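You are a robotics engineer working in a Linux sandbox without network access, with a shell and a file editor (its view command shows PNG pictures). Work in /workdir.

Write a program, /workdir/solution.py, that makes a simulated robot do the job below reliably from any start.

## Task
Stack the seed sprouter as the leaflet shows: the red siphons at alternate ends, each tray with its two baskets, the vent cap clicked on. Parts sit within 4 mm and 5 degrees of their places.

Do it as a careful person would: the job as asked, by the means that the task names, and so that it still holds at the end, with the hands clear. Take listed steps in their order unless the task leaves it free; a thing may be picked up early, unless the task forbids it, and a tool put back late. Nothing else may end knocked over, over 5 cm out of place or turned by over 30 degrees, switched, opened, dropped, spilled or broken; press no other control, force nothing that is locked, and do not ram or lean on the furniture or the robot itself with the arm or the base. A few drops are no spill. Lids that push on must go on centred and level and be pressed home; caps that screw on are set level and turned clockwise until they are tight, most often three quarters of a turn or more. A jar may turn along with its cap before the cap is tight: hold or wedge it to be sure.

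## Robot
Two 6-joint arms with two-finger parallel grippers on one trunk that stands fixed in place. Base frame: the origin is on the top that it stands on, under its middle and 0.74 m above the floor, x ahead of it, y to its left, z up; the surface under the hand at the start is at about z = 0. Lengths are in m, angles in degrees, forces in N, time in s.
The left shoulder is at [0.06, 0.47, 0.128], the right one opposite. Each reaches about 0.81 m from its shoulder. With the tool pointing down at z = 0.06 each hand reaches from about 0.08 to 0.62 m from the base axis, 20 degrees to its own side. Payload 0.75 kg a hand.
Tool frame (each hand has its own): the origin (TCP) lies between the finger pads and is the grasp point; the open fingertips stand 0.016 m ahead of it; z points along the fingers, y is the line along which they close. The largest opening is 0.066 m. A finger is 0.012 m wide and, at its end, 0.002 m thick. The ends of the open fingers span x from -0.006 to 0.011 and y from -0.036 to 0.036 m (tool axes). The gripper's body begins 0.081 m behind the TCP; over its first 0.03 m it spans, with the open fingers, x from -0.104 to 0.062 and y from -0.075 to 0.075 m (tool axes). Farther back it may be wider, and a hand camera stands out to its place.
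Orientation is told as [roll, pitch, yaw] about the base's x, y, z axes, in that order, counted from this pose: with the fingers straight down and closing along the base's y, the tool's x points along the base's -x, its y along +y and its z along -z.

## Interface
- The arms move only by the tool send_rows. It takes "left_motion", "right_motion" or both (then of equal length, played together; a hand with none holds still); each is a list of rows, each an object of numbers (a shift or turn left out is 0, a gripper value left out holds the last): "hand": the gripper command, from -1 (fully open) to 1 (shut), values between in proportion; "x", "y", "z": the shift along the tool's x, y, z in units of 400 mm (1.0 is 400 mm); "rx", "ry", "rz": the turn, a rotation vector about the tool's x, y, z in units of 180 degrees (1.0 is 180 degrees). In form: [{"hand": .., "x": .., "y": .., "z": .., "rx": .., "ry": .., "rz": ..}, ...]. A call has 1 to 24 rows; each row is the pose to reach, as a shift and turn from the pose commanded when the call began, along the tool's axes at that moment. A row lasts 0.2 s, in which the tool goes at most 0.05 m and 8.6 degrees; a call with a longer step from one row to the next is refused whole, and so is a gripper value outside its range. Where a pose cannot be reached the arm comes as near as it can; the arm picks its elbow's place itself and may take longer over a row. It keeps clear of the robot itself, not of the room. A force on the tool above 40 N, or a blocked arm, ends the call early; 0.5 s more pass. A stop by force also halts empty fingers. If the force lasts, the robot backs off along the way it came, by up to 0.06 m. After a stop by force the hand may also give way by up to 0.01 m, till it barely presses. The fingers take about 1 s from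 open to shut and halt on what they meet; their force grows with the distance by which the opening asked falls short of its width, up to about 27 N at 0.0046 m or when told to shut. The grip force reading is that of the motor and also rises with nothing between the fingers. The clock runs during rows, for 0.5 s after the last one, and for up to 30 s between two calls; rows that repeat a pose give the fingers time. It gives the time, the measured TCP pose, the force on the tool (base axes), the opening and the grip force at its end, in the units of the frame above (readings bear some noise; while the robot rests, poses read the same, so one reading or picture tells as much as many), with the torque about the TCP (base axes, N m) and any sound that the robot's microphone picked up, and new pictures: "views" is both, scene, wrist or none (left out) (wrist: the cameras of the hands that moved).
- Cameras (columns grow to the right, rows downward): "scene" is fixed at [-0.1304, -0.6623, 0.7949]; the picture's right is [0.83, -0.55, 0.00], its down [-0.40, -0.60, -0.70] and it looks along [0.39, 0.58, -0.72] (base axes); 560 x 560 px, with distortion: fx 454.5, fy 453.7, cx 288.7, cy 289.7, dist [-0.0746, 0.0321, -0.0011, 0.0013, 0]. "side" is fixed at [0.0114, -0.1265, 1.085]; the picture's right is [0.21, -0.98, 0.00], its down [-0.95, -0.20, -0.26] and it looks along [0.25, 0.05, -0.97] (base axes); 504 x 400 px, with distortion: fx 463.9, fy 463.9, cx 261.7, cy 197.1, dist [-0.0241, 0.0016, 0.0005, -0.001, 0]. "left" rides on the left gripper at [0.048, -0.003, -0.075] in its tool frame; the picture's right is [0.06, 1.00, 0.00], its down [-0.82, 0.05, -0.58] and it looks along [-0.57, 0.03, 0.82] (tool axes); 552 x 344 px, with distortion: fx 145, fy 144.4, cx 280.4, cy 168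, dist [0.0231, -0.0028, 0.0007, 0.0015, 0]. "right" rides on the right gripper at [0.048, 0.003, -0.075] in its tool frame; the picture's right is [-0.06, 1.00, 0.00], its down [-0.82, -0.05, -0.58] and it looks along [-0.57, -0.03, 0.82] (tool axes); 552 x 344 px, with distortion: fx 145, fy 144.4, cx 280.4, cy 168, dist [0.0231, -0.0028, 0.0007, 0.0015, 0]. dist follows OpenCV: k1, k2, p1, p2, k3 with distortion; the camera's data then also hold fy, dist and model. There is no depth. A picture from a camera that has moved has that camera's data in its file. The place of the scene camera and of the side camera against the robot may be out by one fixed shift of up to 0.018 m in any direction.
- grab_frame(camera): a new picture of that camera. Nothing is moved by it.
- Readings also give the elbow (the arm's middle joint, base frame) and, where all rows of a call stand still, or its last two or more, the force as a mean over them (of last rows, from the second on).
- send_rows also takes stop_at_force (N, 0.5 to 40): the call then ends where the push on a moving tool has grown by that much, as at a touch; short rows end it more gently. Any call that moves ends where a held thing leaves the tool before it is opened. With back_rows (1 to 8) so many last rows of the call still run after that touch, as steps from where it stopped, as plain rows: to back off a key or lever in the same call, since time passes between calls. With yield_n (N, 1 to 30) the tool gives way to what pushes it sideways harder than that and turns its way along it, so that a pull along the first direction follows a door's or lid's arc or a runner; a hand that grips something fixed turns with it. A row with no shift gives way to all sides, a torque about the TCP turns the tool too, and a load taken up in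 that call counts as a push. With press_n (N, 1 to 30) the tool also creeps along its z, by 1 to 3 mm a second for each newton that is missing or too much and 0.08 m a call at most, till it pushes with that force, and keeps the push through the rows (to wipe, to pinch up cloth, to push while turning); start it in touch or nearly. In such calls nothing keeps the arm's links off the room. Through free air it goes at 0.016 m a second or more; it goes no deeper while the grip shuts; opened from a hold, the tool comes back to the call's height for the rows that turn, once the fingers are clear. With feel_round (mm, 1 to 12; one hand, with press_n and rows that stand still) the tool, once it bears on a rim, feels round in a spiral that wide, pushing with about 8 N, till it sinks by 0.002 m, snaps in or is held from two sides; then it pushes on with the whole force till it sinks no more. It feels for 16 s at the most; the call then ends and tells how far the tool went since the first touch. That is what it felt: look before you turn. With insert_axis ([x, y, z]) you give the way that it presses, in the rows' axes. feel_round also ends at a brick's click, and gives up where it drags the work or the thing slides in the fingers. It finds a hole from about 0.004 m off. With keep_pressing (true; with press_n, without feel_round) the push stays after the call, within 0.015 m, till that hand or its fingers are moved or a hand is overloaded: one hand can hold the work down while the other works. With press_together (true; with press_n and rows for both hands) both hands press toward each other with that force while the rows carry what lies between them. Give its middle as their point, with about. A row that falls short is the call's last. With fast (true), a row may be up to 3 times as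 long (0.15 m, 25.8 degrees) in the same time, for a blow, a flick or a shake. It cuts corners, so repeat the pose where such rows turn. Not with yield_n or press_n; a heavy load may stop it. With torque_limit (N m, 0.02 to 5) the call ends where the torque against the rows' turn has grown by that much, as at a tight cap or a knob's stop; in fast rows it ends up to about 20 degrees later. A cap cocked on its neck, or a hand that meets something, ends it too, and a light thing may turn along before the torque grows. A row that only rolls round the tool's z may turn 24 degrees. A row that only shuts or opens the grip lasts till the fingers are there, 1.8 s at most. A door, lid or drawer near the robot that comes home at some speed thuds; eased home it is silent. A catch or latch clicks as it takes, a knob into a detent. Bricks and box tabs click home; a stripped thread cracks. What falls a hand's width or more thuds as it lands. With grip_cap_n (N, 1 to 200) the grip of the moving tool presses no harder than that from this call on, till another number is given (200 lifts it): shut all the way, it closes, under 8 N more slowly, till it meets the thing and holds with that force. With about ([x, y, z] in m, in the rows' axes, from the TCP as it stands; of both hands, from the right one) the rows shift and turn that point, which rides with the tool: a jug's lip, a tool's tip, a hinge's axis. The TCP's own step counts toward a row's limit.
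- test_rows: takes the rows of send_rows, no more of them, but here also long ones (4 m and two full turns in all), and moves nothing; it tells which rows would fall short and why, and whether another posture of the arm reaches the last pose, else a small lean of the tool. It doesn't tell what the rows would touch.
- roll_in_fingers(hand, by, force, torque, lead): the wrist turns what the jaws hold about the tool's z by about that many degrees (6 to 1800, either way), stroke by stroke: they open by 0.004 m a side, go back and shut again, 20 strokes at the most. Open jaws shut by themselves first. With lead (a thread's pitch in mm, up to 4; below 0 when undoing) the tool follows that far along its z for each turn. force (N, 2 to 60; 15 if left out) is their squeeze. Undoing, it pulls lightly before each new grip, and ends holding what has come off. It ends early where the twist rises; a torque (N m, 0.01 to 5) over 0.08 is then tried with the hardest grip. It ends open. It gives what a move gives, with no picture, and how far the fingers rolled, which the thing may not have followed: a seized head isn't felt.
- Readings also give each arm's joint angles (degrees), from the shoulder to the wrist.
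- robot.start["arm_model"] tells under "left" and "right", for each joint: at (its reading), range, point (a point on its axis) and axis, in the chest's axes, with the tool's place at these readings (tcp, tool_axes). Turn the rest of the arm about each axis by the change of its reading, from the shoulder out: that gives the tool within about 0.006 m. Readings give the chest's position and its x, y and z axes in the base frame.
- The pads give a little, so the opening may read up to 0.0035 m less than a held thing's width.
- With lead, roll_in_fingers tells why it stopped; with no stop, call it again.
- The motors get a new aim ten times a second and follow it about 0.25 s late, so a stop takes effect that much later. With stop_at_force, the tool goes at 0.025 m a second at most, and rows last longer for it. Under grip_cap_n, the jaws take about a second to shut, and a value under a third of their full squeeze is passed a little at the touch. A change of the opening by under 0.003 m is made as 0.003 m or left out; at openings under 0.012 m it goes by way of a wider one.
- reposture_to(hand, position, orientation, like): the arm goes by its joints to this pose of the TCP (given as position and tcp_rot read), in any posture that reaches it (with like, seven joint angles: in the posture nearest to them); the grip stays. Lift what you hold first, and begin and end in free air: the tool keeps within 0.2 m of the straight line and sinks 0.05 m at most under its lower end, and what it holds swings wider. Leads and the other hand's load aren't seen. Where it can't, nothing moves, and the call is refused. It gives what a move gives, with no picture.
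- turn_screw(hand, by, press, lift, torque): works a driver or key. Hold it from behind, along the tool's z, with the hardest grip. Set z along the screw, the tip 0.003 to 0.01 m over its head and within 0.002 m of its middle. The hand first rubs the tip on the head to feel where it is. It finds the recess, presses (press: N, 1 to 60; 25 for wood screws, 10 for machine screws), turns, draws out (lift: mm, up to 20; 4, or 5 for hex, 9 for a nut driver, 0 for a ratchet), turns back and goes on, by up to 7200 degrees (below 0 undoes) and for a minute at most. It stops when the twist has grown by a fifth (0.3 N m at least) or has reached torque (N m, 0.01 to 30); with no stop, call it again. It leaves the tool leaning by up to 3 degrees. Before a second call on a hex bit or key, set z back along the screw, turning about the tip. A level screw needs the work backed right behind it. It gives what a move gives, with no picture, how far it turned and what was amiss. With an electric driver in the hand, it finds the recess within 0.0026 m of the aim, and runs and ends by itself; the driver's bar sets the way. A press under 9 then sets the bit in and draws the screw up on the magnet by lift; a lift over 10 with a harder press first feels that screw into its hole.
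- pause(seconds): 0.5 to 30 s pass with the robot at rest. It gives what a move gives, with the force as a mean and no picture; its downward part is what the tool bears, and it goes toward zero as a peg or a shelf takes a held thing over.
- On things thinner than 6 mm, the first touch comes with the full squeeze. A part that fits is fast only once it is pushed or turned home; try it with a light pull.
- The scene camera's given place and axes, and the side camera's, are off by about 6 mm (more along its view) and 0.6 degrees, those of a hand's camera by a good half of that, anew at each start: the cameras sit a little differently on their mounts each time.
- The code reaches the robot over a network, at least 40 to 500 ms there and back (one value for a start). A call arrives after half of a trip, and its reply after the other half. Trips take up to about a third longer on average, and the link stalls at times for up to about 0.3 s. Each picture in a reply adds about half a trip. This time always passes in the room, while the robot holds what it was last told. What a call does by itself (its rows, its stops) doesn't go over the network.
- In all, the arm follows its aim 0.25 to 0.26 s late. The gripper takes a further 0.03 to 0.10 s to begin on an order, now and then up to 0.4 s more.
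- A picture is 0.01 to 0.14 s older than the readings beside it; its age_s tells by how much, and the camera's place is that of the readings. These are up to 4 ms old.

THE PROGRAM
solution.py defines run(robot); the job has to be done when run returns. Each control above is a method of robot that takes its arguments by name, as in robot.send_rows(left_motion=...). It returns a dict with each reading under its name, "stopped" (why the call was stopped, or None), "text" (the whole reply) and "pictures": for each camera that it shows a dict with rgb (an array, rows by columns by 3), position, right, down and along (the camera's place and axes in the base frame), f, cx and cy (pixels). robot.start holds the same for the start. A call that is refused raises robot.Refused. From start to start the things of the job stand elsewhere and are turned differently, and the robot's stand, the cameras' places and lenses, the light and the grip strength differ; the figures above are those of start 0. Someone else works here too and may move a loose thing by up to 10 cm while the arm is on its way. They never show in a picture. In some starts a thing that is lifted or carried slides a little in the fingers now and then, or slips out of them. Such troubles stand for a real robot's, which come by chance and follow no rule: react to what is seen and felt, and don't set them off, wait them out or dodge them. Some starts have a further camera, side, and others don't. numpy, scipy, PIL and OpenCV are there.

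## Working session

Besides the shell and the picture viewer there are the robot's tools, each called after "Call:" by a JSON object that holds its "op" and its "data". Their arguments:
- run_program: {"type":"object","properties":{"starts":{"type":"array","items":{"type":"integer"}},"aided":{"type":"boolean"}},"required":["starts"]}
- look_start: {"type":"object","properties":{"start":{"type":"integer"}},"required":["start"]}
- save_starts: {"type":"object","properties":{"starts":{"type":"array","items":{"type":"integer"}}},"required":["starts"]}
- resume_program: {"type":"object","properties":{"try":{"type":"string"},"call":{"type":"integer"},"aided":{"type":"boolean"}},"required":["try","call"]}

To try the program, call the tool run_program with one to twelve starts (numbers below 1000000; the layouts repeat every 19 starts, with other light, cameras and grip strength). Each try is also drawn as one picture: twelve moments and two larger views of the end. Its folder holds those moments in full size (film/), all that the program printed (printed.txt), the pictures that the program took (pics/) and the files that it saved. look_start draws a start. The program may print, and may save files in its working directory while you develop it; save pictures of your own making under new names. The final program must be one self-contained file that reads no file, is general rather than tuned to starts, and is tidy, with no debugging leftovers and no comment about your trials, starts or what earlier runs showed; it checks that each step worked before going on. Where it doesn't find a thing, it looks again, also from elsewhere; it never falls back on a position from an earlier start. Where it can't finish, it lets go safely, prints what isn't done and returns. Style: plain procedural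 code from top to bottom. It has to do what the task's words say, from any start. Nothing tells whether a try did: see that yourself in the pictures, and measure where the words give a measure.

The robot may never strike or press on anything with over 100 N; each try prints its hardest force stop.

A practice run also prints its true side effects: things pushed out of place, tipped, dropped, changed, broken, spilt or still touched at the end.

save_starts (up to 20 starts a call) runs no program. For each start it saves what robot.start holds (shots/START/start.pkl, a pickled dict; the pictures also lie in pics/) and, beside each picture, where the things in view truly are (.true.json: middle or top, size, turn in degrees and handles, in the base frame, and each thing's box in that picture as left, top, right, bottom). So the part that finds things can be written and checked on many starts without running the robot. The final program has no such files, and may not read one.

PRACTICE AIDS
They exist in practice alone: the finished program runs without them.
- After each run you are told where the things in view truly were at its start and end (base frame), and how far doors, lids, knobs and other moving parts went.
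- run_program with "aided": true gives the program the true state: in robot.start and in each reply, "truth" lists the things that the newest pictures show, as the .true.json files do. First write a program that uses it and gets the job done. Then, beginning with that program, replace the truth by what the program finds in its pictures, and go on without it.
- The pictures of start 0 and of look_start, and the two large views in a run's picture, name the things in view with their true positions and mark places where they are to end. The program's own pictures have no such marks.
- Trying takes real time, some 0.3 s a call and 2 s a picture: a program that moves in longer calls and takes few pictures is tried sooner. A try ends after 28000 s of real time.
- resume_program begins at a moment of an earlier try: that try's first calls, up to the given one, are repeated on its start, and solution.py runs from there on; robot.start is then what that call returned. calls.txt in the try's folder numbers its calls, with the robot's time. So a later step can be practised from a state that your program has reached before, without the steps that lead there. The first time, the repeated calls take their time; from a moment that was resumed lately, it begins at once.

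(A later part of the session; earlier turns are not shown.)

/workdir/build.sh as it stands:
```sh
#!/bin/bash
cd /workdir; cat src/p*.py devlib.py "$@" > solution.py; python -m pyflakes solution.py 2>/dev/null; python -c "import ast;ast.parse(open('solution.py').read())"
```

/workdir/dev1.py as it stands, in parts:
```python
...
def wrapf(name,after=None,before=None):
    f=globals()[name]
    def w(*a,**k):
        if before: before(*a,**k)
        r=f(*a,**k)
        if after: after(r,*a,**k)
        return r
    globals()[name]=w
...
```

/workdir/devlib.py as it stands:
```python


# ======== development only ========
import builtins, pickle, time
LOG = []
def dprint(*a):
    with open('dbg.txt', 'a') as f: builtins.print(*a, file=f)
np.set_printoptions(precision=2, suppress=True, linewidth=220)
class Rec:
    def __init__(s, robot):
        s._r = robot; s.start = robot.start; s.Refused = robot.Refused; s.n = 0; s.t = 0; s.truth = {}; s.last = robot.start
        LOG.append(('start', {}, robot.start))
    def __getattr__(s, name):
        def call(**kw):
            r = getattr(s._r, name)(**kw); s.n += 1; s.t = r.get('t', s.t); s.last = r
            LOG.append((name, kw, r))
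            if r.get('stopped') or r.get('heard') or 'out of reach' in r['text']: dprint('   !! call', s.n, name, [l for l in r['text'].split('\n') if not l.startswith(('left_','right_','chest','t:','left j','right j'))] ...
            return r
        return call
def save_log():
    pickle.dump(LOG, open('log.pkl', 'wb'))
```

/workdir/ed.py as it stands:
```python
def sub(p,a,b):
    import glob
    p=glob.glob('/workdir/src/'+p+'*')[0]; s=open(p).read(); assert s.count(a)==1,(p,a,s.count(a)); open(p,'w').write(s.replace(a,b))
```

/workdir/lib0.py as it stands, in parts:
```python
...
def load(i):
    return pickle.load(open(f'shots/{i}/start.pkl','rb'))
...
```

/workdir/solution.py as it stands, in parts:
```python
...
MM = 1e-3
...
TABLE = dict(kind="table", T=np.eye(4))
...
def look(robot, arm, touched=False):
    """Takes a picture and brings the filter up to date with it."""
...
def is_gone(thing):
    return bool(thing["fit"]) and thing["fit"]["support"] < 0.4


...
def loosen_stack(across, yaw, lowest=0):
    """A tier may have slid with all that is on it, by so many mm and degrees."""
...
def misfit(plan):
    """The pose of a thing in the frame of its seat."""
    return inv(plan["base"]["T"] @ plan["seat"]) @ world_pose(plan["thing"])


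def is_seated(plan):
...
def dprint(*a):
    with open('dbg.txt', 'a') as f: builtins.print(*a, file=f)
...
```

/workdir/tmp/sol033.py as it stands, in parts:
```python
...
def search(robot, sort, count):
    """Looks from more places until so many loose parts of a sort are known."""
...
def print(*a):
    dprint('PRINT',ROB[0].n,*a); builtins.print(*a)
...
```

Call:
{"op": "run_program", "data": {"starts": [126,128,121], "aided": true}}

```text
start 126: the program ran to its end; ended at 939 s after 506 calls; force stops 0; side effects: none; picture: runs/033_start126/film.png
truly, at the start (base frame, m): sprouter dish middle [0.336, -0.013, 0.026], turned -88.0 degrees; sprouter tray middle [0.208, 0.215, 0.023], turned -75.0 degrees; siphon cap middle [0.314, 0.14, 0.015], turned -73.0 degrees; green seed basket middle [0.524, 0.288, 0.015], turned 127.0 degrees; green seed basket middle [0.648, 0.089, 0.015], turned -88.0 degrees; sprouter tray middle [0.145, -0.235, 0.023], turned -119.0 degrees; siphon cap middle [0.214, 0.052, 0.015], turned -104.0 degrees; orange seed basket middle [0.526, 0.039, 0.015], turned 4.0 degrees; orange seed basket middle [0.468, -0.082, 0.015], turned 83.0 degrees; sprouter tray middle [0.401, 0.196, 0.023], turned -95.0 degrees; siphon cap middle [0.208, -0.05, 0.015], turned -74.0 degrees; purple seed basket middle [0.438, -0.192, 0.015], turned 21.0 degrees; purple seed basket middle [0.459, -0.311, 0.015], turned -13.0 degrees; sprouter lid middle [0.313, -0.282, 0.014], turned -73.0 degrees; vent cap middle [0.141, -0.093, 0.011], turned -67.0 degrees; sprouter leaflet middle [0.626, -0.285, 0.133], turned -91.0 degrees
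truly, at the end (base frame, m): sprouter dish middle [0.337, -0.013, 0.026], turned -88.0 degrees; sprouter tray middle [0.336, -0.013, 0.152], turned -89.0 degrees; siphon cap middle [0.339, -0.077, 0.071], turned -6.0 degrees; green seed basket middle [0.336, 0.043, 0.071], turned -88.0 degrees; green seed basket middle [0.336, -0.021, 0.071], turned -90.0 degrees; sprouter tray middle [0.337, -0.013, 0.111], turned 91.0 degrees; siphon cap middle [0.335, 0.05, 0.112], turned 24.0 degrees; orange seed basket middle [0.338, -0.007, 0.112], turned 91.0 degrees; orange seed basket middle [0.339, -0.069, 0.112], turned -89.0 degrees; sprouter tray middle [0.337, -0.013, 0.07], turned -88.0 degrees; siphon cap middle [0.338, -0.076, 0.153], turned -165.0 degrees; purple seed basket middle [0.336, -0.019, 0.153], turned -89.0 degrees; purple seed basket middle [0.336, 0.044, 0.153], turned 91.0 degrees; sprouter lid middle [0.336, -0.013, 0.184], turned 91.0 degrees; vent cap middle [0.336, -0.013, 0.191], turned -6.0 degrees
The sprouter is stacked.

start 128: the program ran to its end; ended at 924 s after 513 calls; force stops 0; side effects: none; picture: runs/033_start128/film.png
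truly, at the start (base frame, m): sprouter dish middle [0.272, -0.082, 0.026], turned -93.0 degrees; sprouter tray middle [0.135, 0.122, 0.023], turned -17.0 degrees; siphon cap middle [0.135, -0.042, 0.015], turned 69.0 degrees; green seed basket middle [0.479, 0.226, 0.015], turned 151.0 degrees; green seed basket middle [0.42, 0.105, 0.015], turned -12.0 degrees; sprouter tray middle [0.203, -0.307, 0.023], turned -83.0 degrees; siphon cap middle [0.168, -0.084, 0.015], turned -173.0 degrees; orange seed basket middle [0.411, -0.005, 0.015], turned -103.0 degrees; orange seed basket middle [0.402, -0.131, 0.015], turned 4.0 degrees; sprouter tray middle [0.296, 0.148, 0.023], turned -88.0 degrees; siphon cap middle [0.161, -0.178, 0.015], turned 148.0 degrees; purple seed basket middle [0.42, -0.245, 0.015], turned -1.0 degrees; purple seed basket middle [0.327, -0.46, 0.015], turned -123.0 degrees; sprouter lid middle [0.327, -0.29, 0.014], turned -90.0 degrees; vent cap middle [0.073, -0.225, 0.011], turned 180.0 degrees; sprouter leaflet middle [0.58, -0.359, 0.133], turned -92.0 degrees
truly, at the end (base frame, m): sprouter dish middle [0.272, -0.081, 0.026], turned -93.0 degrees; sprouter tray middle [0.272, -0.081, 0.152], turned -93.0 degrees; siphon cap middle [0.277, -0.017, 0.112], turned -51.0 degrees; green seed basket middle [0.272, -0.088, 0.071], turned -93.0 degrees; green seed basket middle [0.276, -0.026, 0.071], turned -93.0 degrees; sprouter tray middle [0.273, -0.081, 0.111], turned 87.0 degrees; siphon cap middle [0.269, -0.144, 0.071], turned -81.0 degrees; orange seed basket middle [0.275, -0.073, 0.112], turned 87.0 degrees; orange seed basket middle [0.27, -0.137, 0.112], turned 87.0 degrees; sprouter tray middle [0.273, -0.081, 0.07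], turned -93.0 degrees; siphon cap middle [0.269, -0.144, 0.153], turned 74.0 degrees; purple seed basket middle [0.276, -0.025, 0.153], turned 87.0 degrees; purple seed basket middle [0.273, -0.087, 0.153], turned 87.0 degrees; sprouter lid middle [0.272, -0.081, 0.184], turned 87.0 degrees; vent cap middle [0.272, -0.081, 0.191], turned 84.0 degrees; sprouter leaflet middle [0.58, -0.359, 0.133], turned -92.0 degrees
The sprouter is stacked.

start 121: the program ran to its end; ended at 1165 s after 689 calls; force stops 0; side effects: none; picture: runs/033_start121/film.png
truly, at the start (base frame, m): sprouter dish middle [0.346, -0.022, 0.026], turned -102.0 degrees; sprouter tray middle [0.174, 0.173, 0.023], turned 180.0 degrees; siphon cap middle [0.202, 0.077, 0.015], turned -18.0 degrees; green seed basket middle [0.599, 0.18, 0.015], turned 171.0 degrees; green seed basket middle [0.507, 0.186, 0.015], turned 15.0 degrees; sprouter tray middle [0.178, -0.27, 0.023], turned 65.0 degrees; siphon cap middle [0.166, -0.085, 0.015], turned -144.0 degrees; orange seed basket middle [0.522, 0.064, 0.015], turned -39.0 degrees; orange seed basket middle [0.469, -0.068, 0.015], turned 2.0 degrees; sprouter tray middle [0.376, 0.218, 0.023], turned -81.0 degrees; siphon cap middle [0.114, -0.099, 0.015], turned -137.0 degrees; purple seed basket middle [0.494, -0.185, 0.015], turned 85.0 degrees; purple seed basket middle [0.494, -0.309, 0.015], turned 25.0 degrees; sprouter lid middle [0.358, -0.262, 0.014], turned -73.0 degrees; vent cap middle [0.213, -0.011, 0.011], turned -43.0 degrees; sprouter leaflet middle [0.654, -0.29, 0.133], turned -90.0 degrees
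truly, at the end (base frame, m): sprouter dish middle [0.346, -0.022, 0.026], turned -102.0 degrees; sprouter tray middle [0.345, -0.022, 0.152], turned -102.0 degrees; siphon cap middle [0.359, 0.04, 0.112], turned -36.0 degrees; green seed basket middle [0.344, -0.027, 0.071], turned -102.0 degrees; green seed basket middle [0.358, 0.033, 0.071], turned -102.0 degrees; sprouter tray middle [0.345, -0.021, 0.111], turned 78.0 degrees; siphon cap middle [0.332, -0.084, 0.153], turned 135.0 degrees; orange seed basket middle [0.333, -0.077, 0.112], turned -102.0 degrees; orange seed basket middle [0.347, -0.014, 0.112], turned -102.0 degrees; sprouter tray middle [0.345, -0.021, 0.07], turned -102.0 degrees; siphon cap middle [0.333, -0.083, 0.071], turned -59.0 degrees; purple seed basket middle [0.357, 0.034, 0.153], turned 78.0 degrees; purple seed basket middle [0.343, -0.028, 0.153], turned 78.0 degrees; sprouter lid middle [0.345, -0.022, 0.184], turned -102.0 degrees; vent cap middle [0.345, -0.022, 0.191], turned 30.0 degrees
the green basket does not go home; trying again
the siphon is not where it was; trying again
The sprouter is stacked.
```

```bash
cd /workdir; cat > y16.py <<'EOF'
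import glob,pickle,re,numpy as np,sys,collections
G=collections.defaultdict(list)
for f in sorted(glob.glob('runs/0*/**/dbg.txt',recursive=True)):
    run=f.split('/')[1]
    if int(run[:3]) not in map(int,sys.argv[1:]): continue
    try: R=pickle.load(open(f.replace('dbg.txt','rec.pkl'),'rb'))
    except Exception as e: continue
    info={}; pick=None; nl=0
    for l in open(f):
        if l.startswith('PICK'): pick=l; nl=0
        if 'LOWER' in l: nl+=1
        m=re.match(r'   look (\d+)',l)
        if m: info[int(m.group(1))]=(pick,nl)
    for k,(a,b) in enumerate(zip(R,R[1:])):
        if ('basket' in b['sort'] or b['sort']=='siphon') and a['held'] and not b['held'] and b['btrue'] and b['true'] and b['rel'] is not None and a['true'] and a['btrue']:
            def off(r):
                t,B=r['true'],r['btrue']; return r['B'][:2,:2].T@(np.array(t['centre'][:2])-B['centre'][:2])*1e3-r['seat'][:2,3]*1e3
            est=lambda r:(r['seat'][:2,:2]@r['rel'][:2])*1e3
            if abs(off(b)).max()<8:
                arm=re.search(r'(left|right) ',info[b['n']][0]).group(1)
                G[(round(b['seat'][0,3]*1e3),round(b['B'][2,3]*1e3/41),arm)].append(np.r_[off(b),est(a)-off(a),est(b)-off(b),info[b['n']][1]>1])
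np.set_printoptions(precision=1,suppress=True,linewidth=200,floatmode='fixed',sign=' ')
for k in sorted(G):
    A=np.array(G[k])
    if len(A)>3: print(k,len(A),'true',A[:,:2].mean(0),A[:,:2].std(0),'held err',A[:,2:4].mean(0),A[:,2:4].std(0),'free err',A[:,4:6].mean(0),A[:,4:6].std(0),'retried %.2f'%A[:,6].mean())
EOF
python y16.py 15 16 17 18 19 25 26 29 30 33; f=$(find runs/033_start121 -name dbg.txt); grep -n -E "PICK|PRINT|LOWER|PLACE" $f | cut -c1-140 | head -50
```

```text
(-56, 1, 'left') 59 true [ 0.4  0.2] [ 0.7  0.9] held err [ 0.1 -0.1] [ 0.8  1.0] free err [ 0.1 -0.2] [ 0.5  0.8] retried 0.02
(-56, 2, 'left') 9 true [-0.6 -0.1] [ 0.5  1.1] held err [ 1.0 -0.2] [ 0.8  1.2] free err [ 0.7  0.1] [ 0.7  1.2] retried 0.11
(-56, 2, 'right') 50 true [ 0.5 -0.6] [ 0.9  1.0] held err [-0.1  0.4] [ 1.1  1.2] free err [ 0.0  0.5] [ 0.5  0.9] retried 0.16
(-56, 3, 'left') 6 true [ 0.4  0.1] [ 0.5  0.7] held err [-0.4  0.1] [ 0.6  0.6] free err [ 0.2 -0.3] [ 0.2  0.7] retried 0.00
(-56, 3, 'right') 53 true [ 0.2  0.0] [ 0.8  1.0] held err [-0.0  0.3] [ 1.3  1.1] free err [-0.1  0.2] [ 0.7  0.8] retried 0.11
(7, 1, 'left') 14 true [ 0.9  0.2] [ 1.2  0.8] held err [-0.1  0.1] [ 0.7  1.3] free err [ 0.0  0.3] [ 0.5  1.2] retried 0.21
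(7, 2, 'left') 11 true [-0.2 -0.7] [ 0.7  0.7] held err [-0.2  0.5] [ 0.7  1.1] free err [-0.1  0.7] [ 0.5  0.7] retried 0.18
(7, 3, 'right') 14 true [-0.1 -0.3] [ 0.8  0.8] held err [-0.2  0.0] [ 1.2  0.5] free err [-0.1 -0.0] [ 0.5  0.5] retried 0.21
(8, 1, 'left') 44 true [ 0.4  0.5] [ 0.9  0.9] held err [ 0.2 -0.3] [ 0.8  1.0] free err [ 0.1 -0.2] [ 0.4  0.7] retried 0.18
(8, 2, 'left') 36 true [-0.4 -0.6] [ 0.9  0.9] held err [ 0.0  0.2] [ 0.8  1.1] free err [ 0.3  0.5] [ 0.6  1.0] retried 0.08
(8, 2, 'right') 9 true [ 0.1 -0.0] [ 0.9  0.7] held err [ 0.4  0.0] [ 1.2  1.0] free err [ 0.3  0.4] [ 0.5  0.5] retried 0.33
(8, 3, 'right') 45 true [ 0.2  0.4] [ 1.3  0.9] held err [-0.4 -0.1] [ 1.5  1.3] free err [-0.2 -0.3] [ 0.5  0.4] retried 0.13
(64, 1, 'left') 10 true [ 0.3  0.1] [ 0.5  0.6] held err [ 0.4  0.2] [ 0.7  0.8] free err [ 0.3  0.3] [ 0.5  0.6] retried 0.40
(64, 1, 'right') 49 true [-0.3  0.4] [ 0.5  0.7] held err [-0.0 -0.0] [ 0.9  1.0] free err [-0.2 -0.2] [ 0.5  0.7] retried 0.06
(64, 2, 'left') 53 true [-0.1  0.0] [ 0.5  0.7] held err [-0.5 -0.5] [ 0.7  1.0] free err [-0.4 -0.3] [ 0.5  0.7] retried 0.02
(64, 2, 'right') 6 true [ 0.1  0.5] [ 0.5  0.8] held err [ 0.1 -0.4] [ 0.7  1.1] free err [ 0.7 -0.9] [ 0.5  0.7] retried 0.33
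(64, 3, 'left') 17 true [ 0.0  0.4] [ 0.6  0.6] held err [ 0.6 -0.1] [ 0.7  0.6] free err [ 0.1 -0.3] [ 0.5  0.6] retried 0.00
(64, 3, 'right') 42 true [ 0.1  0.2] [ 0.6  0.8] held err [-0.6  0.3] [ 1.1  1.0] free err [-0.4 -0.2] [ 0.7  0.8] retried 0.10
2:PICK tray (tray)  [0.379, 0.216, -0.0] left 90 8 cost 0.3 call 40 t 68.0
9:  PLACE on dish call 51
11:  LOWER nudge [0. 0. 0.]
20:PICK green basket (basket)  [0.509, 0.184, -0.0] left 90 0 cost 3.1 call 67 t 139.7
26:  PLACE on tray call 78
28:  LOWER nudge [0. 0. 0.]
40:PICK green basket (basket)  [0.601, 0.178, 0.0] left 90 24 cost 4.1 call 99 t 191.1
48:  PLACE on tray call 114
50:  LOWER nudge [0. 0. 0.]
57:  LOWER nudge [-1.19  0.15  0.  ]
66:  LOWER nudge [0.29 1.37 0.  ]
75:  LOWER nudge [-0.62  2.15  0.  ]
84:  LOWER nudge [-1.26  3.17  0.  ]
93:  LOWER nudge [-1.83  4.22  0.  ]
99:  LOWER nudge [0.54 2.54 0.  ]
108:PRINT 212 the green basket does not go home; trying again
109:  PLACE on table call 214
111:  LOWER nudge [0. 0. 0.]
117:PICK green basket (basket)  [0.429, 0.21, 0.0] left 90 16 cost 5.1 call 227 t 369.0
125:  PLACE on tray call 240
127:  LOWER nudge [0. 0. 0.]
139:PICK siphon (siphon)  [0.169, -0.088, 0.0] right 0 0 cost 1.4 call 256 t 408.1
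143:PRINT 263 the siphon is not where it was; trying again
144:PICK siphon (siphon)  [0.118, -0.102, 0.0] right 0 0 cost 1.3 call 265 t 440.2
150:  PLACE on tray call 275
152:  LOWER nudge [0. 0. 0.]
161:PICK tray (tray)  [0.181, -0.273, -0.0] right -90 0 cost 0.1 call 288 t 486.8
167:  PLACE on tray call 299
169:  LOWER nudge [0. 0. 0.]
178:PICK orange basket (basket)  [0.524, 0.061, 0.0] left 0 24 cost 10.4 call 318 t 537.3
186:  PLACE on tray call 334
188:  LOWER nudge [0. 0. 0.]
199:PICK orange basket (basket)  [0.471, -0.07, -0.0] right 90 -16 cost 2.6 call 359 t 601.8
207:  PLACE on tray call 374
209:  LOWER nudge [0. 0. 0.]
221:PICK siphon (siphon)  [0.206, 0.074, 0.0] left 0 0 cost 1.3 call 396 t 669.1
229:  PLACE on tray call 412
231:  LOWER nudge [0. 0. 0.]
240:PICK tray (tray)  [0.178, 0.171, -0.0] left 90 16 cost 1.9 call 427 t 726.6
247:  PLACE on tray call 441
249:  LOWER nudge [0. 0. 0.]
255:  LOWER nudge [0.68 0.99 0.  ]
264:PICK tray (tray)  [0.349, -0.022, 0.131] left -90 -16 cost 1.8 call 467 t 786.7
272:  PLACE on tray call 480
274:  LOWER nudge [ 0.13 -0.06  0.  ]
283:PICK purple basket (basket)  [0.498, -0.187, 0.0] right 0 24 cost 8.1 call 495 t 837.8
291:  PLACE on tray call 510
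293:  LOWER nudge [0. 0. 0.]
304:PICK purple basket (basket)  [0.497, -0.313, 0.0] right 90 -8 cost 1.6 call 527 t 890.5
311:  PLACE on tray call 541
```

```bash
cd /workdir; f=$(find runs/033_start121 -name dbg.txt); sed -n '40,138p' $f | cut -c1-215 | grep -v settle | sed 's/ F \[.*//' ; sed -n '247,282p' $f | cut -c1-215 | grep -v settle
```

```text
PICK green basket (basket)  [0.601, 0.178, 0.0] left 90 24 cost 4.1 call 99 t 191.1
   look 102 thing 0.89/1.00 base -   TRUE [0.599, 0.18] yaw 171.0 tilt 0 z [0.0, 0.03]
   look 104 thing 0.83/0.78 base -   TRUE [0.599, 0.18] yaw 171.0 tilt 0 z [0.0, 0.03]
   grip 7.0
   look 112 thing 0.99/0.61 base -   TRUE [0.6, 0.18] yaw 171.0 tilt 0 z [0.0, 0.03]
   look 114 thing 0.99/0.66 base -  SLID[ -0.3   0.2  -8.0 | -0.7   0.0   0.4] TRUE [0.59, 0.187] yaw 172.0 tilt 0 z [0.055, 0.085]
  PLACE on tray call 114
   look 116 thing 0.56/0.49 base 1.00/0.29 rel[  2.4  -1.9  67.2 |  0.1  -0.5   0.1] d[  0.0   0.0   0.0 | -0.0   0.0  -0.0] TRUE [0.343, -0.03] yaw -101.0 tilt 2 z [0.124, 0.157]
  LOWER nudge [0. 0. 0.]
   look 118 thing 0.42/0.47 base 0.83/0.29 rel[ -0.5  -1.9  39.6 | -0.4  -0.0   0.3] d[  0.0   0.0   0.0 | -0.0   0.0  -0.0] TRUE [0.343, -0.027] yaw -101.0 tilt 2 z [0.096, 0.129]
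   dip 128 rel[  0.2  -0.3  29.0 | -0.5   0.2   0.1] lag -1.1
   step 129 rel[  1.9   1.2  26.3 | -0.1  -0.3   0.0] lag 4.3
   look 130 thing 0.98/0.48 base 0.74/0.32 rel[  2.0   4.7  28.1 |  7.4   0.6   0.8] SLID[  0.2   3.4   1.9 |  7.5   0.9   0.8] TRUE [0.346, -0.03] yaw -101.0 tilt 2 z [0.082, 0.115]
   look 132 thing 0.99/0.50 base 0.96/0.26 rel[  3.2   5.2  45.3 |  6.8   1.1   0.7] d[ -0.1   0.0   0.3 | -0.1   0.8   0.1] TRUE [0.346, -0.032] yaw -102.0 tilt 1 z [0.1, 0.132]
  LOWER nudge [-1.19  0.15  0.  ]
   look 134 thing 0.98/0.47 base 0.87/0.32 rel[ -0.8   1.1  39.9 | -0.2   0.8   0.5] d[ -0.0  -0.0  -0.2 |  0.1   0.7   0.2] TRUE [0.345, -0.027] yaw -102.0 tilt 6 z [0.091, 0.13]
   dip 143 rel[  0.9  -0.7  33.1 | -0.1  -0.1  -0.0] lag 3.1
   step 144 rel[  1.0   1.2  23.0 |  0.4  -0.3   0.1] lag 1.0
   step 145 rel[  1.3   1.7  16.9 |  0.5  -0.7   0.2] lag 3.0
   step 146 rel[  2.0   3.5  15.8 |  1.0  -0.9   0.2] lag 9.9
   look 147 thing 0.00/0.48 base 0.61/0.25 rel[  2.2   4.1  15.8 |  1.2  -0.9   0.2] d[  0.0   0.0  -0.0 |  0.0   0.0  -0.0] TRUE [0.343, -0.029] yaw -103.0 tilt 28 z [0.055, 0.121]
   look 149 thing 0.32/0.48 base 0.88/0.29 rel[  1.4   3.7  48.7 |  1.0  -0.7  -0.1] d[  0.0   0.0  -0.0 |  0.0   0.0  -0.0] TRUE [0.342, -0.028] yaw -104.0 tilt 28 z [0.088, 0.154]
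  LOWER nudge [0.29 1.37 0.  ]
   look 151 thing 0.00/0.44 base 0.88/0.34 rel[ -1.9  -1.3  40.2 | -0.3   0.2  -0.1] d[  0.0   0.0  -0.0 |  0.0   0.0  -0.0] TRUE [0.338, -0.023] yaw -104.0 tilt 29 z [0.079, 0.146]
   dip 155 rel[ -0.9  -0.2  31.0 |  0.0   0.4   0.1] lag 1.0
   step 156 rel[ -0.4   0.0  21.9 | -0.1  -0.2   0.4] lag -0.1
   step 157 rel[ -0.0   2.1  16.8 |  0.6  -0.2   0.1] lag 2.8
   step 158 rel[  0.9   3.7  16.0 |  1.2  -0.7   0.2] lag 10.2
   look 159 thing 0.29/0.48 base 0.58/0.27 rel[  0.9   3.9  16.0 |  1.3  -0.7   0.2] d[  0.0   0.0  -0.0 |  0.0   0.0  -0.0] TRUE [0.342, -0.027] yaw -103.0 tilt 28 z [0.055, 0.121]
   look 161 thing 0.33/0.48 base 0.91/0.29 rel[  0.9   3.7  48.2 |  1.1  -0.5   0.5] d[  0.0   0.0  -0.0 |  0.0   0.0  -0.0] TRUE [0.342, -0.027] yaw -103.0 tilt 28 z [0.087, 0.154]
  LOWER nudge [-0.62  2.15  0.  ]
   look 163 thing 0.31/0.44 base 0.91/0.33 rel[ -1.0   0.1  47.3 |  0.5  -0.3   0.3] d[  0.0   0.0  -0.0 |  0.0   0.0  -0.0] TRUE [0.339, -0.024] yaw -103.0 tilt 29 z [0.086, 0.153]
   dip 165 rel[ -0.9  -2.8  29.5 | -0.2   0.5  -0.3] lag -0.5
   step 166 rel[ -0.3  -1.2  23.6 | -0.2  -0.1  -0.0] lag 1.5
   step 167 rel[  0.3  -0.0  17.0 |  0.5  -0.2  -0.1] lag 3.1
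   step 168 rel[  1.2   1.6  16.6 |  1.1  -1.1   0.1] lag 10.7
   look 169 thing 0.29/0.48 base 0.67/0.30 rel[  1.2   1.7  16.6 |  1.1  -1.2   0.2] d[  0.0   0.0  -0.0 |  0.0   0.0  -0.0] TRUE [0.339, -0.026] yaw -103.0 tilt 29 z [0.055, 0.122]
   look 171 thing 0.27/0.48 base 0.91/0.31 rel[  1.8   1.2  45.6 |  0.9  -0.9   0.2] d[  0.0   0.0  -0.0 |  0.0   0.0  -0.0] TRUE [0.339, -0.027] yaw -103.0 tilt 30 z [0.083, 0.152]
  LOWER nudge [-1.26  3.17  0.  ]
   look 173 thing 0.26/0.43 base 0.86/0.34 rel[ -2.3  -0.6  45.7 |  0.5   0.0   0.1] d[  0.0   0.0  -0.0 |  0.0   0.0  -0.0] TRUE [0.338, -0.023] yaw -103.0 tilt 30 z [0.084, 0.152]
   dip 178 rel[ -0.5  -3.0  27.6 | -0.3   0.3  -0.3] lag -2.5
   step 179 rel[ -0.3  -2.1  23.6 |  0.1  -0.2  -0.2] lag 1.6
   step 180 rel[  0.4  -0.7  17.4 |  0.9  -0.7  -0.3] lag 3.6
   step 181 rel[  1.3   0.3  16.7 |  1.1  -1.4  -0.0] lag 10.8
   look 182 thing 0.27/0.48 base 0.72/0.31 rel[  1.2   0.4  16.6 |  1.1  -1.3  -0.0] d[  0.0   0.0  -0.0 |  0.0   0.0  -0.0] TRUE [0.339, -0.026] yaw -103.0 tilt 30 z [0.055, 0.123]
   look 184 thing 0.31/0.49 base 0.87/0.32 rel[  2.0   0.7  46.2 |  1.2  -1.4   0.0] d[  0.0   0.0  -0.0 |  0.0   0.0  -0.0] TRUE [0.338, -0.027] yaw -104.0 tilt 30 z [0.084, 0.153]
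  LOWER nudge [-1.83  4.22  0.  ]
   look 186 thing 0.30/0.45 base 0.91/0.34 rel[ -2.6  -0.9  46.0 |  0.7  -0.2  -0.1] d[  0.0   0.0  -0.0 |  0.0   0.0  -0.0] TRUE [0.338, -0.022] yaw -104.0 tilt 30 z [0.084, 0.153]
   dip 195 rel[ -1.0  -2.2  42.4 |  0.9  -0.6  -0.3] lag 12.5
   look 196 thing 0.25/0.46 base 0.91/0.34 rel[ -0.9  -2.1  42.1 |  0.9  -0.6  -0.2] d[  0.0   0.0  -0.0 |  0.0   0.0  -0.0] TRUE [0.337, -0.023] yaw -103.0 tilt 28 z [0.081, 0.148]
   look 198 thing 0.29/0.43 base 0.92/0.35 rel[ -1.7  -2.7  42.6 |  0.8  -0.3  -0.3] d[  0.0   0.0  -0.0 |  0.0   0.0  -0.0] TRUE [0.337, -0.023] yaw -103.0 tilt 28 z [0.082, 0.148]
  LOWER nudge [0.54 2.54 0.  ]
   look 200 thing 0.20/0.44 base 1.00/0.34 rel[ -2.7  -3.5  42.7 |  0.0  -0.4  -0.3] d[  0.0   0.0  -0.0 |  0.0   0.0  -0.0] TRUE [0.336, -0.021] yaw -104.0 tilt 29 z [0.081, 0.149]
   dip 206 rel[ -0.8  -0.8  28.9 |  0.4   0.8  -0.2] lag -1.0
   step 207 rel[ -0.5  -0.5  24.8 |  0.2  -0.5  -0.2] lag 2.8
   step 208 rel[  0.6   0.1  16.6 |  0.6  -0.6  -0.1] lag 2.7
   step 209 rel[  1.2   1.9  16.0 |  1.1  -1.1  -0.2] lag 10.1
   look 210 thing 0.29/0.47 base 0.64/0.30 rel[  1.2   2.2  15.9 |  1.1  -1.2  -0.1] d[  0.0   0.0  -0.0 |  0.0   0.0  -0.0] TRUE [0.341, -0.026] yaw -103.0 tilt 29 z [0.055, 0.122]
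   look 212 thing 0.33/0.50 base 0.96/0.30 rel[  1.2   3.6  50.4 |  1.2  -1.2  -0.2] d[  0.0   0.0  -0.0 |  0.0   0.0  -0.0] TRUE [0.342, -0.026] yaw -103.0 tilt 29 z [0.089, 0.157]
PRINT 212 the green basket does not go home; trying again
  PLACE on table call 214
   look 216 thing 0.30/0.64 base - rel[ -1.4  -2.0  59.9 |  0.0   0.1  -0.0] d[  0.0   0.0  -0.0 |  0.0   0.0  -0.0] TRUE [0.421, 0.216] yaw -103.0 tilt 30 z [0.043, 0.111]
  LOWER nudge [0. 0. 0.]
   look 218 thing 0.29/0.65 base - rel[  1.4   5.1  13.6 |  1.7  -0.4   0.2] d[  0.0   0.0  -0.0 |  0.0   0.0  -0.0] TRUE [0.427, 0.213] yaw -102.0 tilt 26 z [-0.001, 0.062]
   dip 224 rel[  0.6   0.1  -2.6 |  0.3   0.1  -0.1] lag 1.4
   look 225 thing 0.99/0.63 base - rel[ -0.1  -0.6   0.1 |  0.1   0.0  -0.1] d[ -0.6  -0.9   2.7 | -0.2  -0.1   0.0] TRUE [0.427, 0.213] yaw -102.0 tilt 0 z [0.0, 0.03]
  DONE green basket False
PICK green basket (basket)  [0.429, 0.21, 0.0] left 90 16 cost 5.1 call 227 t 369.0
   look 230 thing 1.00/0.91 base -   TRUE [0.427, 0.213] yaw -102.0 tilt 0 z [0.0, 0.03]
   look 232 thing 1.00/0.71 base -   TRUE [0.427, 0.213] yaw -102.0 tilt 0 z [0.0, 0.03]
   grip 7.0
   look 238 thing 1.00/0.61 base -   TRUE [0.428, 0.214] yaw -102.0 tilt 0 z [0.0, 0.03]
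   look 240 thing 0.92/0.60 base -  d[ -0.0  -0.0  -0.2 | -0.0  -0.1  -0.0] TRUE [0.429, 0.214] yaw -102.0 tilt 0 z [0.062, 0.092]
  PLACE on tray call 240
   look 242 thing 1.00/0.42 base 1.00/0.38 rel[ -1.9   0.9  64.1 |  0.2   0.0  -0.3] d[ -0.1   0.2  -0.1 |  0.1   0.1  -0.1] TRUE [0.345, -0.025] yaw -102.0 tilt 0 z [0.12, 0.15]
  LOWER nudge [0. 0. 0.]
   look 244 thing 1.00/0.41 base 0.88/0.34 rel[ -0.2   0.5  38.4 | -0.1   0.5  -0.0] d[  0.1   0.1  -0.2 |  0.1   0.1  -0.0] TRUE [0.344, -0.026] yaw -102.0 tilt 0 z [0.094, 0.125]
   dip 247 rel[ -1.0   1.2  28.4 | -0.4   0.6  -0.0] lag -1.6
   step 248 rel[  0.3   1.5  21.7 | -0.0   0.0   0.1] lag -0.3
   step 249 rel[  0.0   0.4  14.8 | -0.1   0.0  -0.2] lag 0.8
   step 250 rel[  0.7  -0.2   6.1 | -0.1  -0.2   0.0] lag 0.1
   step 251 rel[  0.7   0.3   1.0 |  0.1  -0.4   0.2] lag 3.1
   step 252 rel[  0.7  -0.1   0.0 |  0.2  -0.4   0.1] lag 3.1
   look 253 thing 0.87/0.47 base 0.36/0.18 rel[  0.5  -0.3  -0.0 |  0.3  -0.3   0.1] d[ -0.0   0.0  -0.0 |  0.0   0.0  -0.0] TRUE [0.344, -0.027] yaw -101.0 tilt 0 z [0.056, 0.086]
   look 256 thing 0.92/0.88 base 0.91/0.35 rel[  0.0   2.1  -0.5 |  0.8   0.1   0.2]  TRUE [0.344, -0.027] yaw -102.0 tilt 0 z [0.056, 0.086]
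  DONE green basket True
  PLACE on tray call 441
   look 443 thing 0.60/0.33 base - rel[-10.4  23.7  64.0 |  4.4   0.1  -1.2] SLID[  0.1   2.2  -2.5 |  4.6  -0.0  -1.5] TRUE [0.37, -0.014] yaw -102.0 tilt 1 z [0.188, 0.236]
  LOWER nudge [0. 0. 0.]
   look 445 thing 0.75/0.28 base 1.00/0.18 rel[  2.5  -1.3  11.7 | -5.3  -1.5   1.5] SLID[  0.6  -0.7  -0.3 | -5.0  -1.5   2.1] TRUE [0.344, -0.022] yaw -102.0 tilt 5 z [0.132, 0.187]
   dip 450 rel[  0.9   0.4   3.3 | -0.3  -0.3   0.4] lag 7.2 F [-5.9, 8.7, 4.9]
   look 451 thing 0.83/0.22 base 0.87/0.18 rel[  1.7   0.8   3.8 | -0.6  -1.3   0.7] d[  0.5  -0.0   0.4 | -0.3  -1.0   0.2] TRUE [0.345, -0.021] yaw -103.0 tilt 0 z [0.129, 0.175]
   look 453 thing 0.73/0.25 base 0.92/0.17 rel[  3.1   0.8  17.1 | -1.1  -1.6   0.6] d[  0.1  -0.1   0.2 | -0.1  -0.3   0.0] TRUE [0.345, -0.022] yaw -103.0 tilt 1 z [0.14, 0.189]
  LOWER nudge [0.68 0.99 0.  ]
   look 455 thing 0.70/0.24 base 0.58/0.18 rel[ -2.9   1.8  11.5 |  0.1   0.3  -0.3] d[ -0.1  -0.0  -0.2 |  0.1   0.1  -0.0] TRUE [0.347, -0.017] yaw -104.0 tilt 3 z [0.132, 0.187]
   dip 460 rel[ -0.3   2.1   6.5 |  0.2  -0.4   0.2] lag 10.4 F [-6.6, 12.9, 2.7]
   look 461 thing 0.76/0.22 base 0.92/0.16 rel[ -0.1   1.9   7.2 | -0.5  -0.8   0.2] d[  0.2  -0.3   0.6 | -0.7  -0.4   0.0] TRUE [0.346, -0.019] yaw -103.0 tilt 2 z [0.129, 0.18]
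   look 464 thing 0.85/0.35 base 1.00/0.06 rel[ -2.2   0.6   3.2 |  0.2   2.3  -0.6]  TRUE [0.346, -0.019] yaw -103.0 tilt 2 z [0.129, 0.18]
   look 467 thing 0.53/0.36 base 0.65/0.14 rel[ -2.3   0.6   3.2 |  0.2   2.3  -0.6]  TRUE [0.346, -0.019] yaw -103.0 tilt 2 z [0.129, 0.18]
   front left True
  DONE tray False
PICK tray (tray)  [0.349, -0.022, 0.131] left -90 -16 cost 1.8 call 467 t 786.7
   look 471 thing 1.00/0.51 base -   TRUE [0.346, -0.019] yaw -103.0 tilt 2 z [0.129, 0.18]
   look 473 thing 1.00/0.52 base -   TRUE [0.346, -0.019] yaw -103.0 tilt 2 z [0.129, 0.18]
   grip 5.2
   look 478 thing 0.91/0.47 base -   TRUE [0.346, -0.019] yaw -103.0 tilt 2 z [0.129, 0.18]
   look 480 thing 0.92/0.48 base -  d[  0.0   0.0   0.0 |  0.1  -0.0  -0.1] TRUE [0.347, -0.018] yaw -103.0 tilt 2 z [0.188, 0.241]
  PLACE on tray call 480
   look 482 thing 0.92/0.47 base - rel[ -1.1 -30.0  47.8 | -0.2   0.1  -0.2] d[ -0.0  -0.0  -0.0 |  0.0  -0.0  -0.0] TRUE [0.316, -0.014] yaw -103.0 tilt 0 z [0.177, 0.224]
  LOWER nudge [ 0.13 -0.06  0.  ]
   look 484 thing 0.90/0.48 base - rel[ -1.9  -1.2   8.5 | -0.6   0.5  -0.0] d[ -0.1  -0.0  -0.0 | -0.0   0.0  -0.0] TRUE [0.345, -0.019] yaw -103.0 tilt 1 z [0.136, 0.185]
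   dip 487 rel[ -0.2   0.3  -0.1 | -0.5   0.3  -0.1] lag 3.9 F [-6.0, 11.6, -0.3]
   look 488 thing 0.91/0.47 base - rel[ -0.1   0.3   0.0 | -0.5   0.1  -0.1] d[  0.1  -0.0   0.2 | -0.0  -0.2  -0.0] TRUE [0.346, -0.021] yaw -103.0 tilt 0 z [0.129, 0.176]
   look 491 thing 1.00/0.51 base - rel[  0.0   0.6  -0.3 | -0.2  -0.1  -0.1]  TRUE [0.346, -0.021] yaw -103.0 tilt 0 z [0.129, 0.175]
   look 495 thing 0.42/0.33 base 0.75/0.14 rel[ -0.1   0.5  -0.3 | -0.2  -0.1  -0.0]  TRUE [0.346, -0.021] yaw -103.0 tilt 0 z [0.129, 0.175]
   front left True
  DONE tray True
```

```bash
cd /workdir; cat > /tmp/e4.py <<'EOF'
from ed import sub
sub('p8','''        loosen_stack(1, 0.6)
        look(robot, arm, touched=True)
    raise Trouble''','''        loosen_stack(1, 0.6)
        look(robot, arm, touched=True)
        if attempt and is_gone(thing):
            break
    raise Trouble''')
sub('p8','''        thing["placed"] = thing["kind"] == "cap" or is_seated(plan) and not is_gone(thing)

''','''        thing["placed"] = thing["kind"] == "cap" or is_seated(plan) and not is_gone(thing)
    # The inner basket has room to stand off the divider. If it does, it is set down once more.
    if thing["kind"] == "basket" and thing["placed"] and not thing["aim"].any():
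        if abs(misfit(plan)[0, 3]) > 2.7 * MM:
            aim_anew(plan)


def aim_anew(plan):
    """Marks a thing that is off its seat to be set down again, aimed the other way."""
    thing = plan["thing"]
    offset = (thing["T"] - plan["base"]["T"] @ plan["seat"])[:3, 3] * (1, 1, 0)
    thing.update(placed=False, aim=plan["nudge"] - np.clip(offset / 2, -2 * MM, 2 * MM))

''')
sub('p8','''shows it best from the side. It is then aimed the other way next time."""''','''shows it best from the side."""''')
sub('p8','''        offset = (thing["T"] - base["T"] @ plan["seat"])[:3, 3] * (1, 1, 0)
        thing["aim"] = plan["nudge"] - np.clip(offset / 2, -2 * MM, 2 * MM)
''','''        aim_anew(plan)
''')
sub('p8','''    A tier that stays on the rim is left there: once it is let go, the cameras see better what is amiss.
''','''    A tier that stays on the rim is left there: once it is let go, the cameras see better what is amiss.
    A thing that the camera has lost may have swung in the fingers, and is not tried further.
''')
EOF
PYTHONPATH=. python /tmp/e4.py; diff -r src tmp/src032
cat > dev11.py <<'EOF'

# experiment: the inner baskets are first set down 3.5 mm off the divider
_place=place
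def place(robot, plan):
    th=plan['thing']
    if th['kind']=='basket' and plan['base'] is not TABLE and plan['seat'][0,3]>0 and not th.get('forced'):
        th['forced']=True; plan['nudge']=plan['base']['T'][:3,0]*(1,1,0)*3.5*MM
    _place(robot, plan)
wrapf('aim_anew',lambda r,plan:dprint('  ANEW',plan['thing']['sort'],plan['thing']['aim']*1e3))
EOF
./build.sh dev1.py dev11.py; cp solution.py tmp/sol034.py
```

```text
diff -r src/p8_task.py tmp/src032/p8_task.py
102d101
<     A thing that the camera has lost may have swung in the fingers, and is not tried further.
125,126d123
<         if attempt and is_gone(thing):
<             break
154,164d150
<     # The inner basket has room to stand off the divider. If it does, it is set down once more.
<     if thing["kind"] == "basket" and thing["placed"] and not thing["aim"].any():
<         if abs(misfit(plan)[0, 3]) > 2.7 * MM:
<             aim_anew(plan)
< 
< 
< def aim_anew(plan):
<     """Marks a thing that is off its seat to be set down again, aimed the other way."""
<     thing = plan["thing"]
<     offset = (thing["T"] - plan["base"]["T"] @ plan["seat"])[:3, 3] * (1, 1, 0)
<     thing.update(placed=False, aim=plan["nudge"] - np.clip(offset / 2, -2 * MM, 2 * MM))
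168c154
<     """A tier that rides on the rim shows it best from the side."""
---
>     """A tier that rides on the rim shows it best from the side. It is then aimed the other way next time."""
184c170,171
<         aim_anew(plan)
---
>         offset = (thing["T"] - base["T"] @ plan["seat"])[:3, 3] * (1, 1, 0)
>         thing["aim"] = plan["nudge"] - np.clip(offset / 2, -2 * MM, 2 * MM)
```

Call:
{"op": "run_program", "data": {"starts": [121,96,97,98], "aided": true}}

```text
start 121: the program ran to its end; ended at 1099 s after 654 calls; force stops 0; side effects: none; picture: runs/034_start121/film.png
truly, at the start (base frame, m): sprouter dish middle [0.346, -0.022, 0.026], turned -102.0 degrees; sprouter tray middle [0.174, 0.173, 0.023], turned 180.0 degrees; siphon cap middle [0.202, 0.077, 0.015], turned -18.0 degrees; green seed basket middle [0.599, 0.18, 0.015], turned 171.0 degrees; green seed basket middle [0.507, 0.186, 0.015], turned 15.0 degrees; sprouter tray middle [0.178, -0.27, 0.023], turned 65.0 degrees; siphon cap middle [0.166, -0.085, 0.015], turned -144.0 degrees; orange seed basket middle [0.522, 0.064, 0.015], turned -39.0 degrees; orange seed basket middle [0.469, -0.068, 0.015], turned 2.0 degrees; sprouter tray middle [0.376, 0.218, 0.023], turned -81.0 degrees; siphon cap middle [0.114, -0.099, 0.015], turned -137.0 degrees; purple seed basket middle [0.494, -0.185, 0.015], turned 85.0 degrees; purple seed basket middle [0.494, -0.309, 0.015], turned 25.0 degrees; sprouter lid middle [0.358, -0.262, 0.014], turned -73.0 degrees; vent cap middle [0.213, -0.011, 0.011], turned -43.0 degrees; sprouter leaflet middle [0.654, -0.29, 0.133], turned -90.0 degrees
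truly, at the end (base frame, m): sprouter dish middle [0.346, -0.022, 0.026], turned -102.0 degrees; sprouter tray middle [0.345, -0.022, 0.152], turned -102.0 degrees; siphon cap middle [0.36, 0.041, 0.112], turned -35.0 degrees; green seed basket middle [0.343, -0.028, 0.071], turned -102.0 degrees; green seed basket middle [0.358, 0.034, 0.071], turned -102.0 degrees; sprouter tray middle [0.346, -0.021, 0.111], turned 78.0 degrees; siphon cap middle [0.331, -0.084, 0.153], turned -117.0 degrees; orange seed basket middle [0.332, -0.075, 0.112], turned -102.0 degrees; orange seed basket middle [0.347, -0.012, 0.112], turned -103.0 degrees; sprouter tray middle [0.346, -0.021, 0.07], turned -102.0 degrees; siphon cap middle [0.333, -0.083, 0.071], turned -59.0 degrees; purple seed basket middle [0.358, 0.034, 0.153], turned 77.0 degrees; purple seed basket middle [0.344, -0.029, 0.153], turned 78.0 degrees; sprouter lid middle [0.346, -0.022, 0.184], turned -102.0 degrees; vent cap middle [0.346, -0.022, 0.191], turned 36.0 degrees
the tray is not where it was; trying again
the tray lies the other way round; trying again
the tray is not where it was; trying again
the tray is not where it was; trying again
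The sprouter is stacked.

start 96: the program ran to its end; ended at 1314 s after 636 calls; force stops 0; side effects: none; picture: runs/034_start96/film.png
truly, at the start (base frame, m): sprouter dish middle [0.287, 0.059, 0.026], turned -86.0 degrees; sprouter tray middle [0.061, 0.228, 0.023], turned 1.0 degrees; siphon cap middle [0.077, 0.055, 0.015], turned -165.0 degrees; green seed basket middle [0.441, 0.353, 0.015], turned 114.0 degrees; green seed basket middle [0.399, 0.193, 0.015], turned -174.0 degrees; sprouter tray middle [0.069, -0.216, 0.023], turned 59.0 degrees; siphon cap middle [0.169, 0.138, 0.015], turned -90.0 degrees; orange seed basket middle [0.532, 0.079, 0.015], turned 38.0 degrees; orange seed basket middle [0.419, -0.008, 0.015], turned 29.0 degrees; sprouter tray middle [0.249, 0.285, 0.023], turned -90.0 degrees; siphon cap middle [0.084, -0.014, 0.015], turned 115.0 degrees; purple seed basket middle [0.444, -0.145, 0.015], turned -33.0 degrees; purple seed basket middle [0.45, -0.283, 0.015], turned -17.0 degrees; sprouter lid middle [0.321, -0.166, 0.014], turned 86.0 degrees; vent cap middle [0.206, -0.101, 0.011], turned 1.0 degrees; sprouter leaflet middle [0.604, -0.24, 0.133], turned -90.0 degrees
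truly, at the end (base frame, m): sprouter dish middle [0.287, 0.058, 0.026], turned -86.0 degrees; sprouter tray middle [0.288, 0.058, 0.07], turned -86.0 degrees; siphon cap middle [0.292, -0.005, 0.071], turned -143.0 degrees; green seed basket middle [0.286, 0.114, 0.071], turned -87.0 degrees; green seed basket middle [0.288, 0.049, 0.071], turned 94.0 degrees; sprouter tray middle [0.288, 0.058, 0.111], turned 93.0 degrees; siphon cap middle [0.284, 0.122, 0.112], turned 42.0 degrees; orange seed basket middle [0.289, 0.066, 0.112], turned 93.0 degrees; orange seed basket middle [0.292, 0.003, 0.112], turned -86.0 degrees; sprouter tray middle [0.287, 0.059, 0.152], turned -87.0 degrees; siphon cap middle [0.291, -0.005, 0.153], turned -152.0 degrees; purple seed basket middle [0.288, 0.051, 0.153], turned -86.0 degrees; purple seed basket middle [0.283, 0.115, 0.153], turned 93.0 degrees; sprouter lid middle [0.286, 0.059, 0.184], turned 93.0 degrees; vent cap middle [0.286, 0.059, 0.191], turned -14.0 degrees
The sprouter is stacked.

start 97: the program ran to its end; ended at 1048 s after 592 calls; force stops 0; side effects: none; picture: runs/034_start97/film.png
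truly, at the start (base frame, m): sprouter dish middle [0.316, -0.013, 0.026], turned -88.0 degrees; sprouter tray middle [0.226, 0.231, 0.023], turned -95.0 degrees; siphon cap middle [0.226, 0.022, 0.015], turned 97.0 degrees; green seed basket middle [0.511, 0.349, 0.015], turned 31.0 degrees; green seed basket middle [0.539, 0.137, 0.015], turned -109.0 degrees; sprouter tray middle [0.264, -0.261, 0.023], turned -92.0 degrees; siphon cap middle [0.175, 0.101, 0.015], turned 140.0 degrees; orange seed basket middle [0.468, 0.027, 0.015], turned -174.0 degrees; orange seed basket middle [0.467, -0.076, 0.015], turned -83.0 degrees; sprouter tray middle [0.353, 0.239, 0.023], turned -95.0 degrees; siphon cap middle [0.114, 0.082, 0.015], turned 154.0 degrees; purple seed basket middle [0.481, -0.244, 0.015], turned -9.0 degrees; purple seed basket middle [0.468, -0.409, 0.015], turned -64.0 degrees; sprouter lid middle [0.38, -0.221, 0.014], turned -87.0 degrees; vent cap middle [0.192, -0.057, 0.011], turned -179.0 degrees; sprouter leaflet middle [0.644, -0.189, 0.133], turned -89.0 degrees
truly, at the end (base frame, m): sprouter dish middle [0.316, -0.013, 0.026], turned -88.0 degrees; sprouter tray middle [0.316, -0.013, 0.152], turned -88.0 degrees; siphon cap middle [0.318, -0.076, 0.071], turned 10.0 degrees; green seed basket middle [0.315, 0.043, 0.071], turned 91.0 degrees; green seed basket middle [0.316, -0.021, 0.071], turned 92.0 degrees; sprouter tray middle [0.317, -0.013, 0.111], turned 92.0 degrees; siphon cap middle [0.315, 0.05, 0.112], turned 166.0 degrees; orange seed basket middle [0.317, -0.005, 0.112], turned -88.0 degrees; orange seed basket middle [0.318, -0.069, 0.112], turned 92.0 degrees; sprouter tray middle [0.316, -0.013, 0.07],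 turned -88.0 degrees; siphon cap middle [0.319, -0.077, 0.153], turned -109.0 degrees; purple seed basket middle [0.315, 0.044, 0.153], turned 91.0 degrees; purple seed basket middle [0.316, -0.022, 0.153], turned 92.0 degrees; sprouter lid middle [0.316, -0.013, 0.184], turned 92.0 degrees; vent cap middle [0.316, -0.013, 0.191], turned -165.0 degrees
The sprouter is stacked.

start 98: the program ran to its end; ended at 1082 s after 566 calls; force stops 0; side effects: none; picture: runs/034_start98/film.png
truly, at the start (base frame, m): sprouter dish middle [0.332, -0.026, 0.026], turned -95.0 degrees; sprouter tray middle [0.176, 0.213, 0.023], turned 122.0 degrees; siphon cap middle [0.142, 0.034, 0.015], turned 123.0 degrees; green seed basket middle [0.514, 0.355, 0.015], turned 149.0 degrees; green seed basket middle [0.523, 0.15, 0.015], turned -54.0 degrees; sprouter tray middle [0.153, -0.178, 0.023], turned 174.0 degrees; siphon cap middle [0.217, 0.083, 0.015], turned -145.0 degrees; orange seed basket middle [0.505, 0.034, 0.015], turned -2.0 degrees; orange seed basket middle [0.465, -0.081, 0.015], turned -8.0 degrees; sprouter tray middle [0.375, 0.229, 0.023], turned -91.0 degrees; siphon cap middle [0.209, -0.007, 0.015], turned 135.0 degrees; purple seed basket middle [0.461, -0.206, 0.015], turned -5.0 degrees; purple seed basket middle [0.474, -0.315, 0.015], turned 178.0 degrees; sprouter lid middle [0.331, -0.294, 0.014], turned -99.0 degrees; vent cap middle [0.209, -0.058, 0.011], turned -25.0 degrees; sprouter leaflet middle [0.631, -0.334, 0.133], turned -93.0 degrees
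truly, at the end (base frame, m): sprouter dish middle [0.332, -0.026, 0.026], turned -95.0 degrees; sprouter tray middle [0.333, -0.026, 0.07], turned -95.0 degrees; siphon cap middle [0.326, -0.09, 0.153], turned 162.0 degrees; green seed basket middle [0.339, 0.031, 0.071], turned -95.0 degrees; green seed basket middle [0.331, -0.034, 0.071], turned 85.0 degrees; sprouter tray middle [0.333, -0.026, 0.111], turned 85.0 degrees; siphon cap middle [0.339, 0.037, 0.112], turned -71.0 degrees; orange seed basket middle [0.335, -0.017, 0.112], turned 85.0 degrees; orange seed basket middle [0.329, -0.081, 0.112], turned -95.0 degrees; sprouter tray middle [0.333, -0.026, 0.152], turned -95.0 degrees; siphon cap middle [0.327, -0.089, 0.071], turned 100.0 degrees; purple seed basket middle [0.338, 0.03, 0.153], turned 84.0 degrees; purple seed basket middle [0.332, -0.034, 0.153], turned -95.0 degrees; sprouter lid middle [0.332, -0.026, 0.184], turned 85.0 degrees; vent cap middle [0.332, -0.026, 0.191], turned -18.0 degrees; sprouter leaflet middle [0.631, -0.334, 0.133], turned -93.0 degrees
The sprouter is stacked.
```

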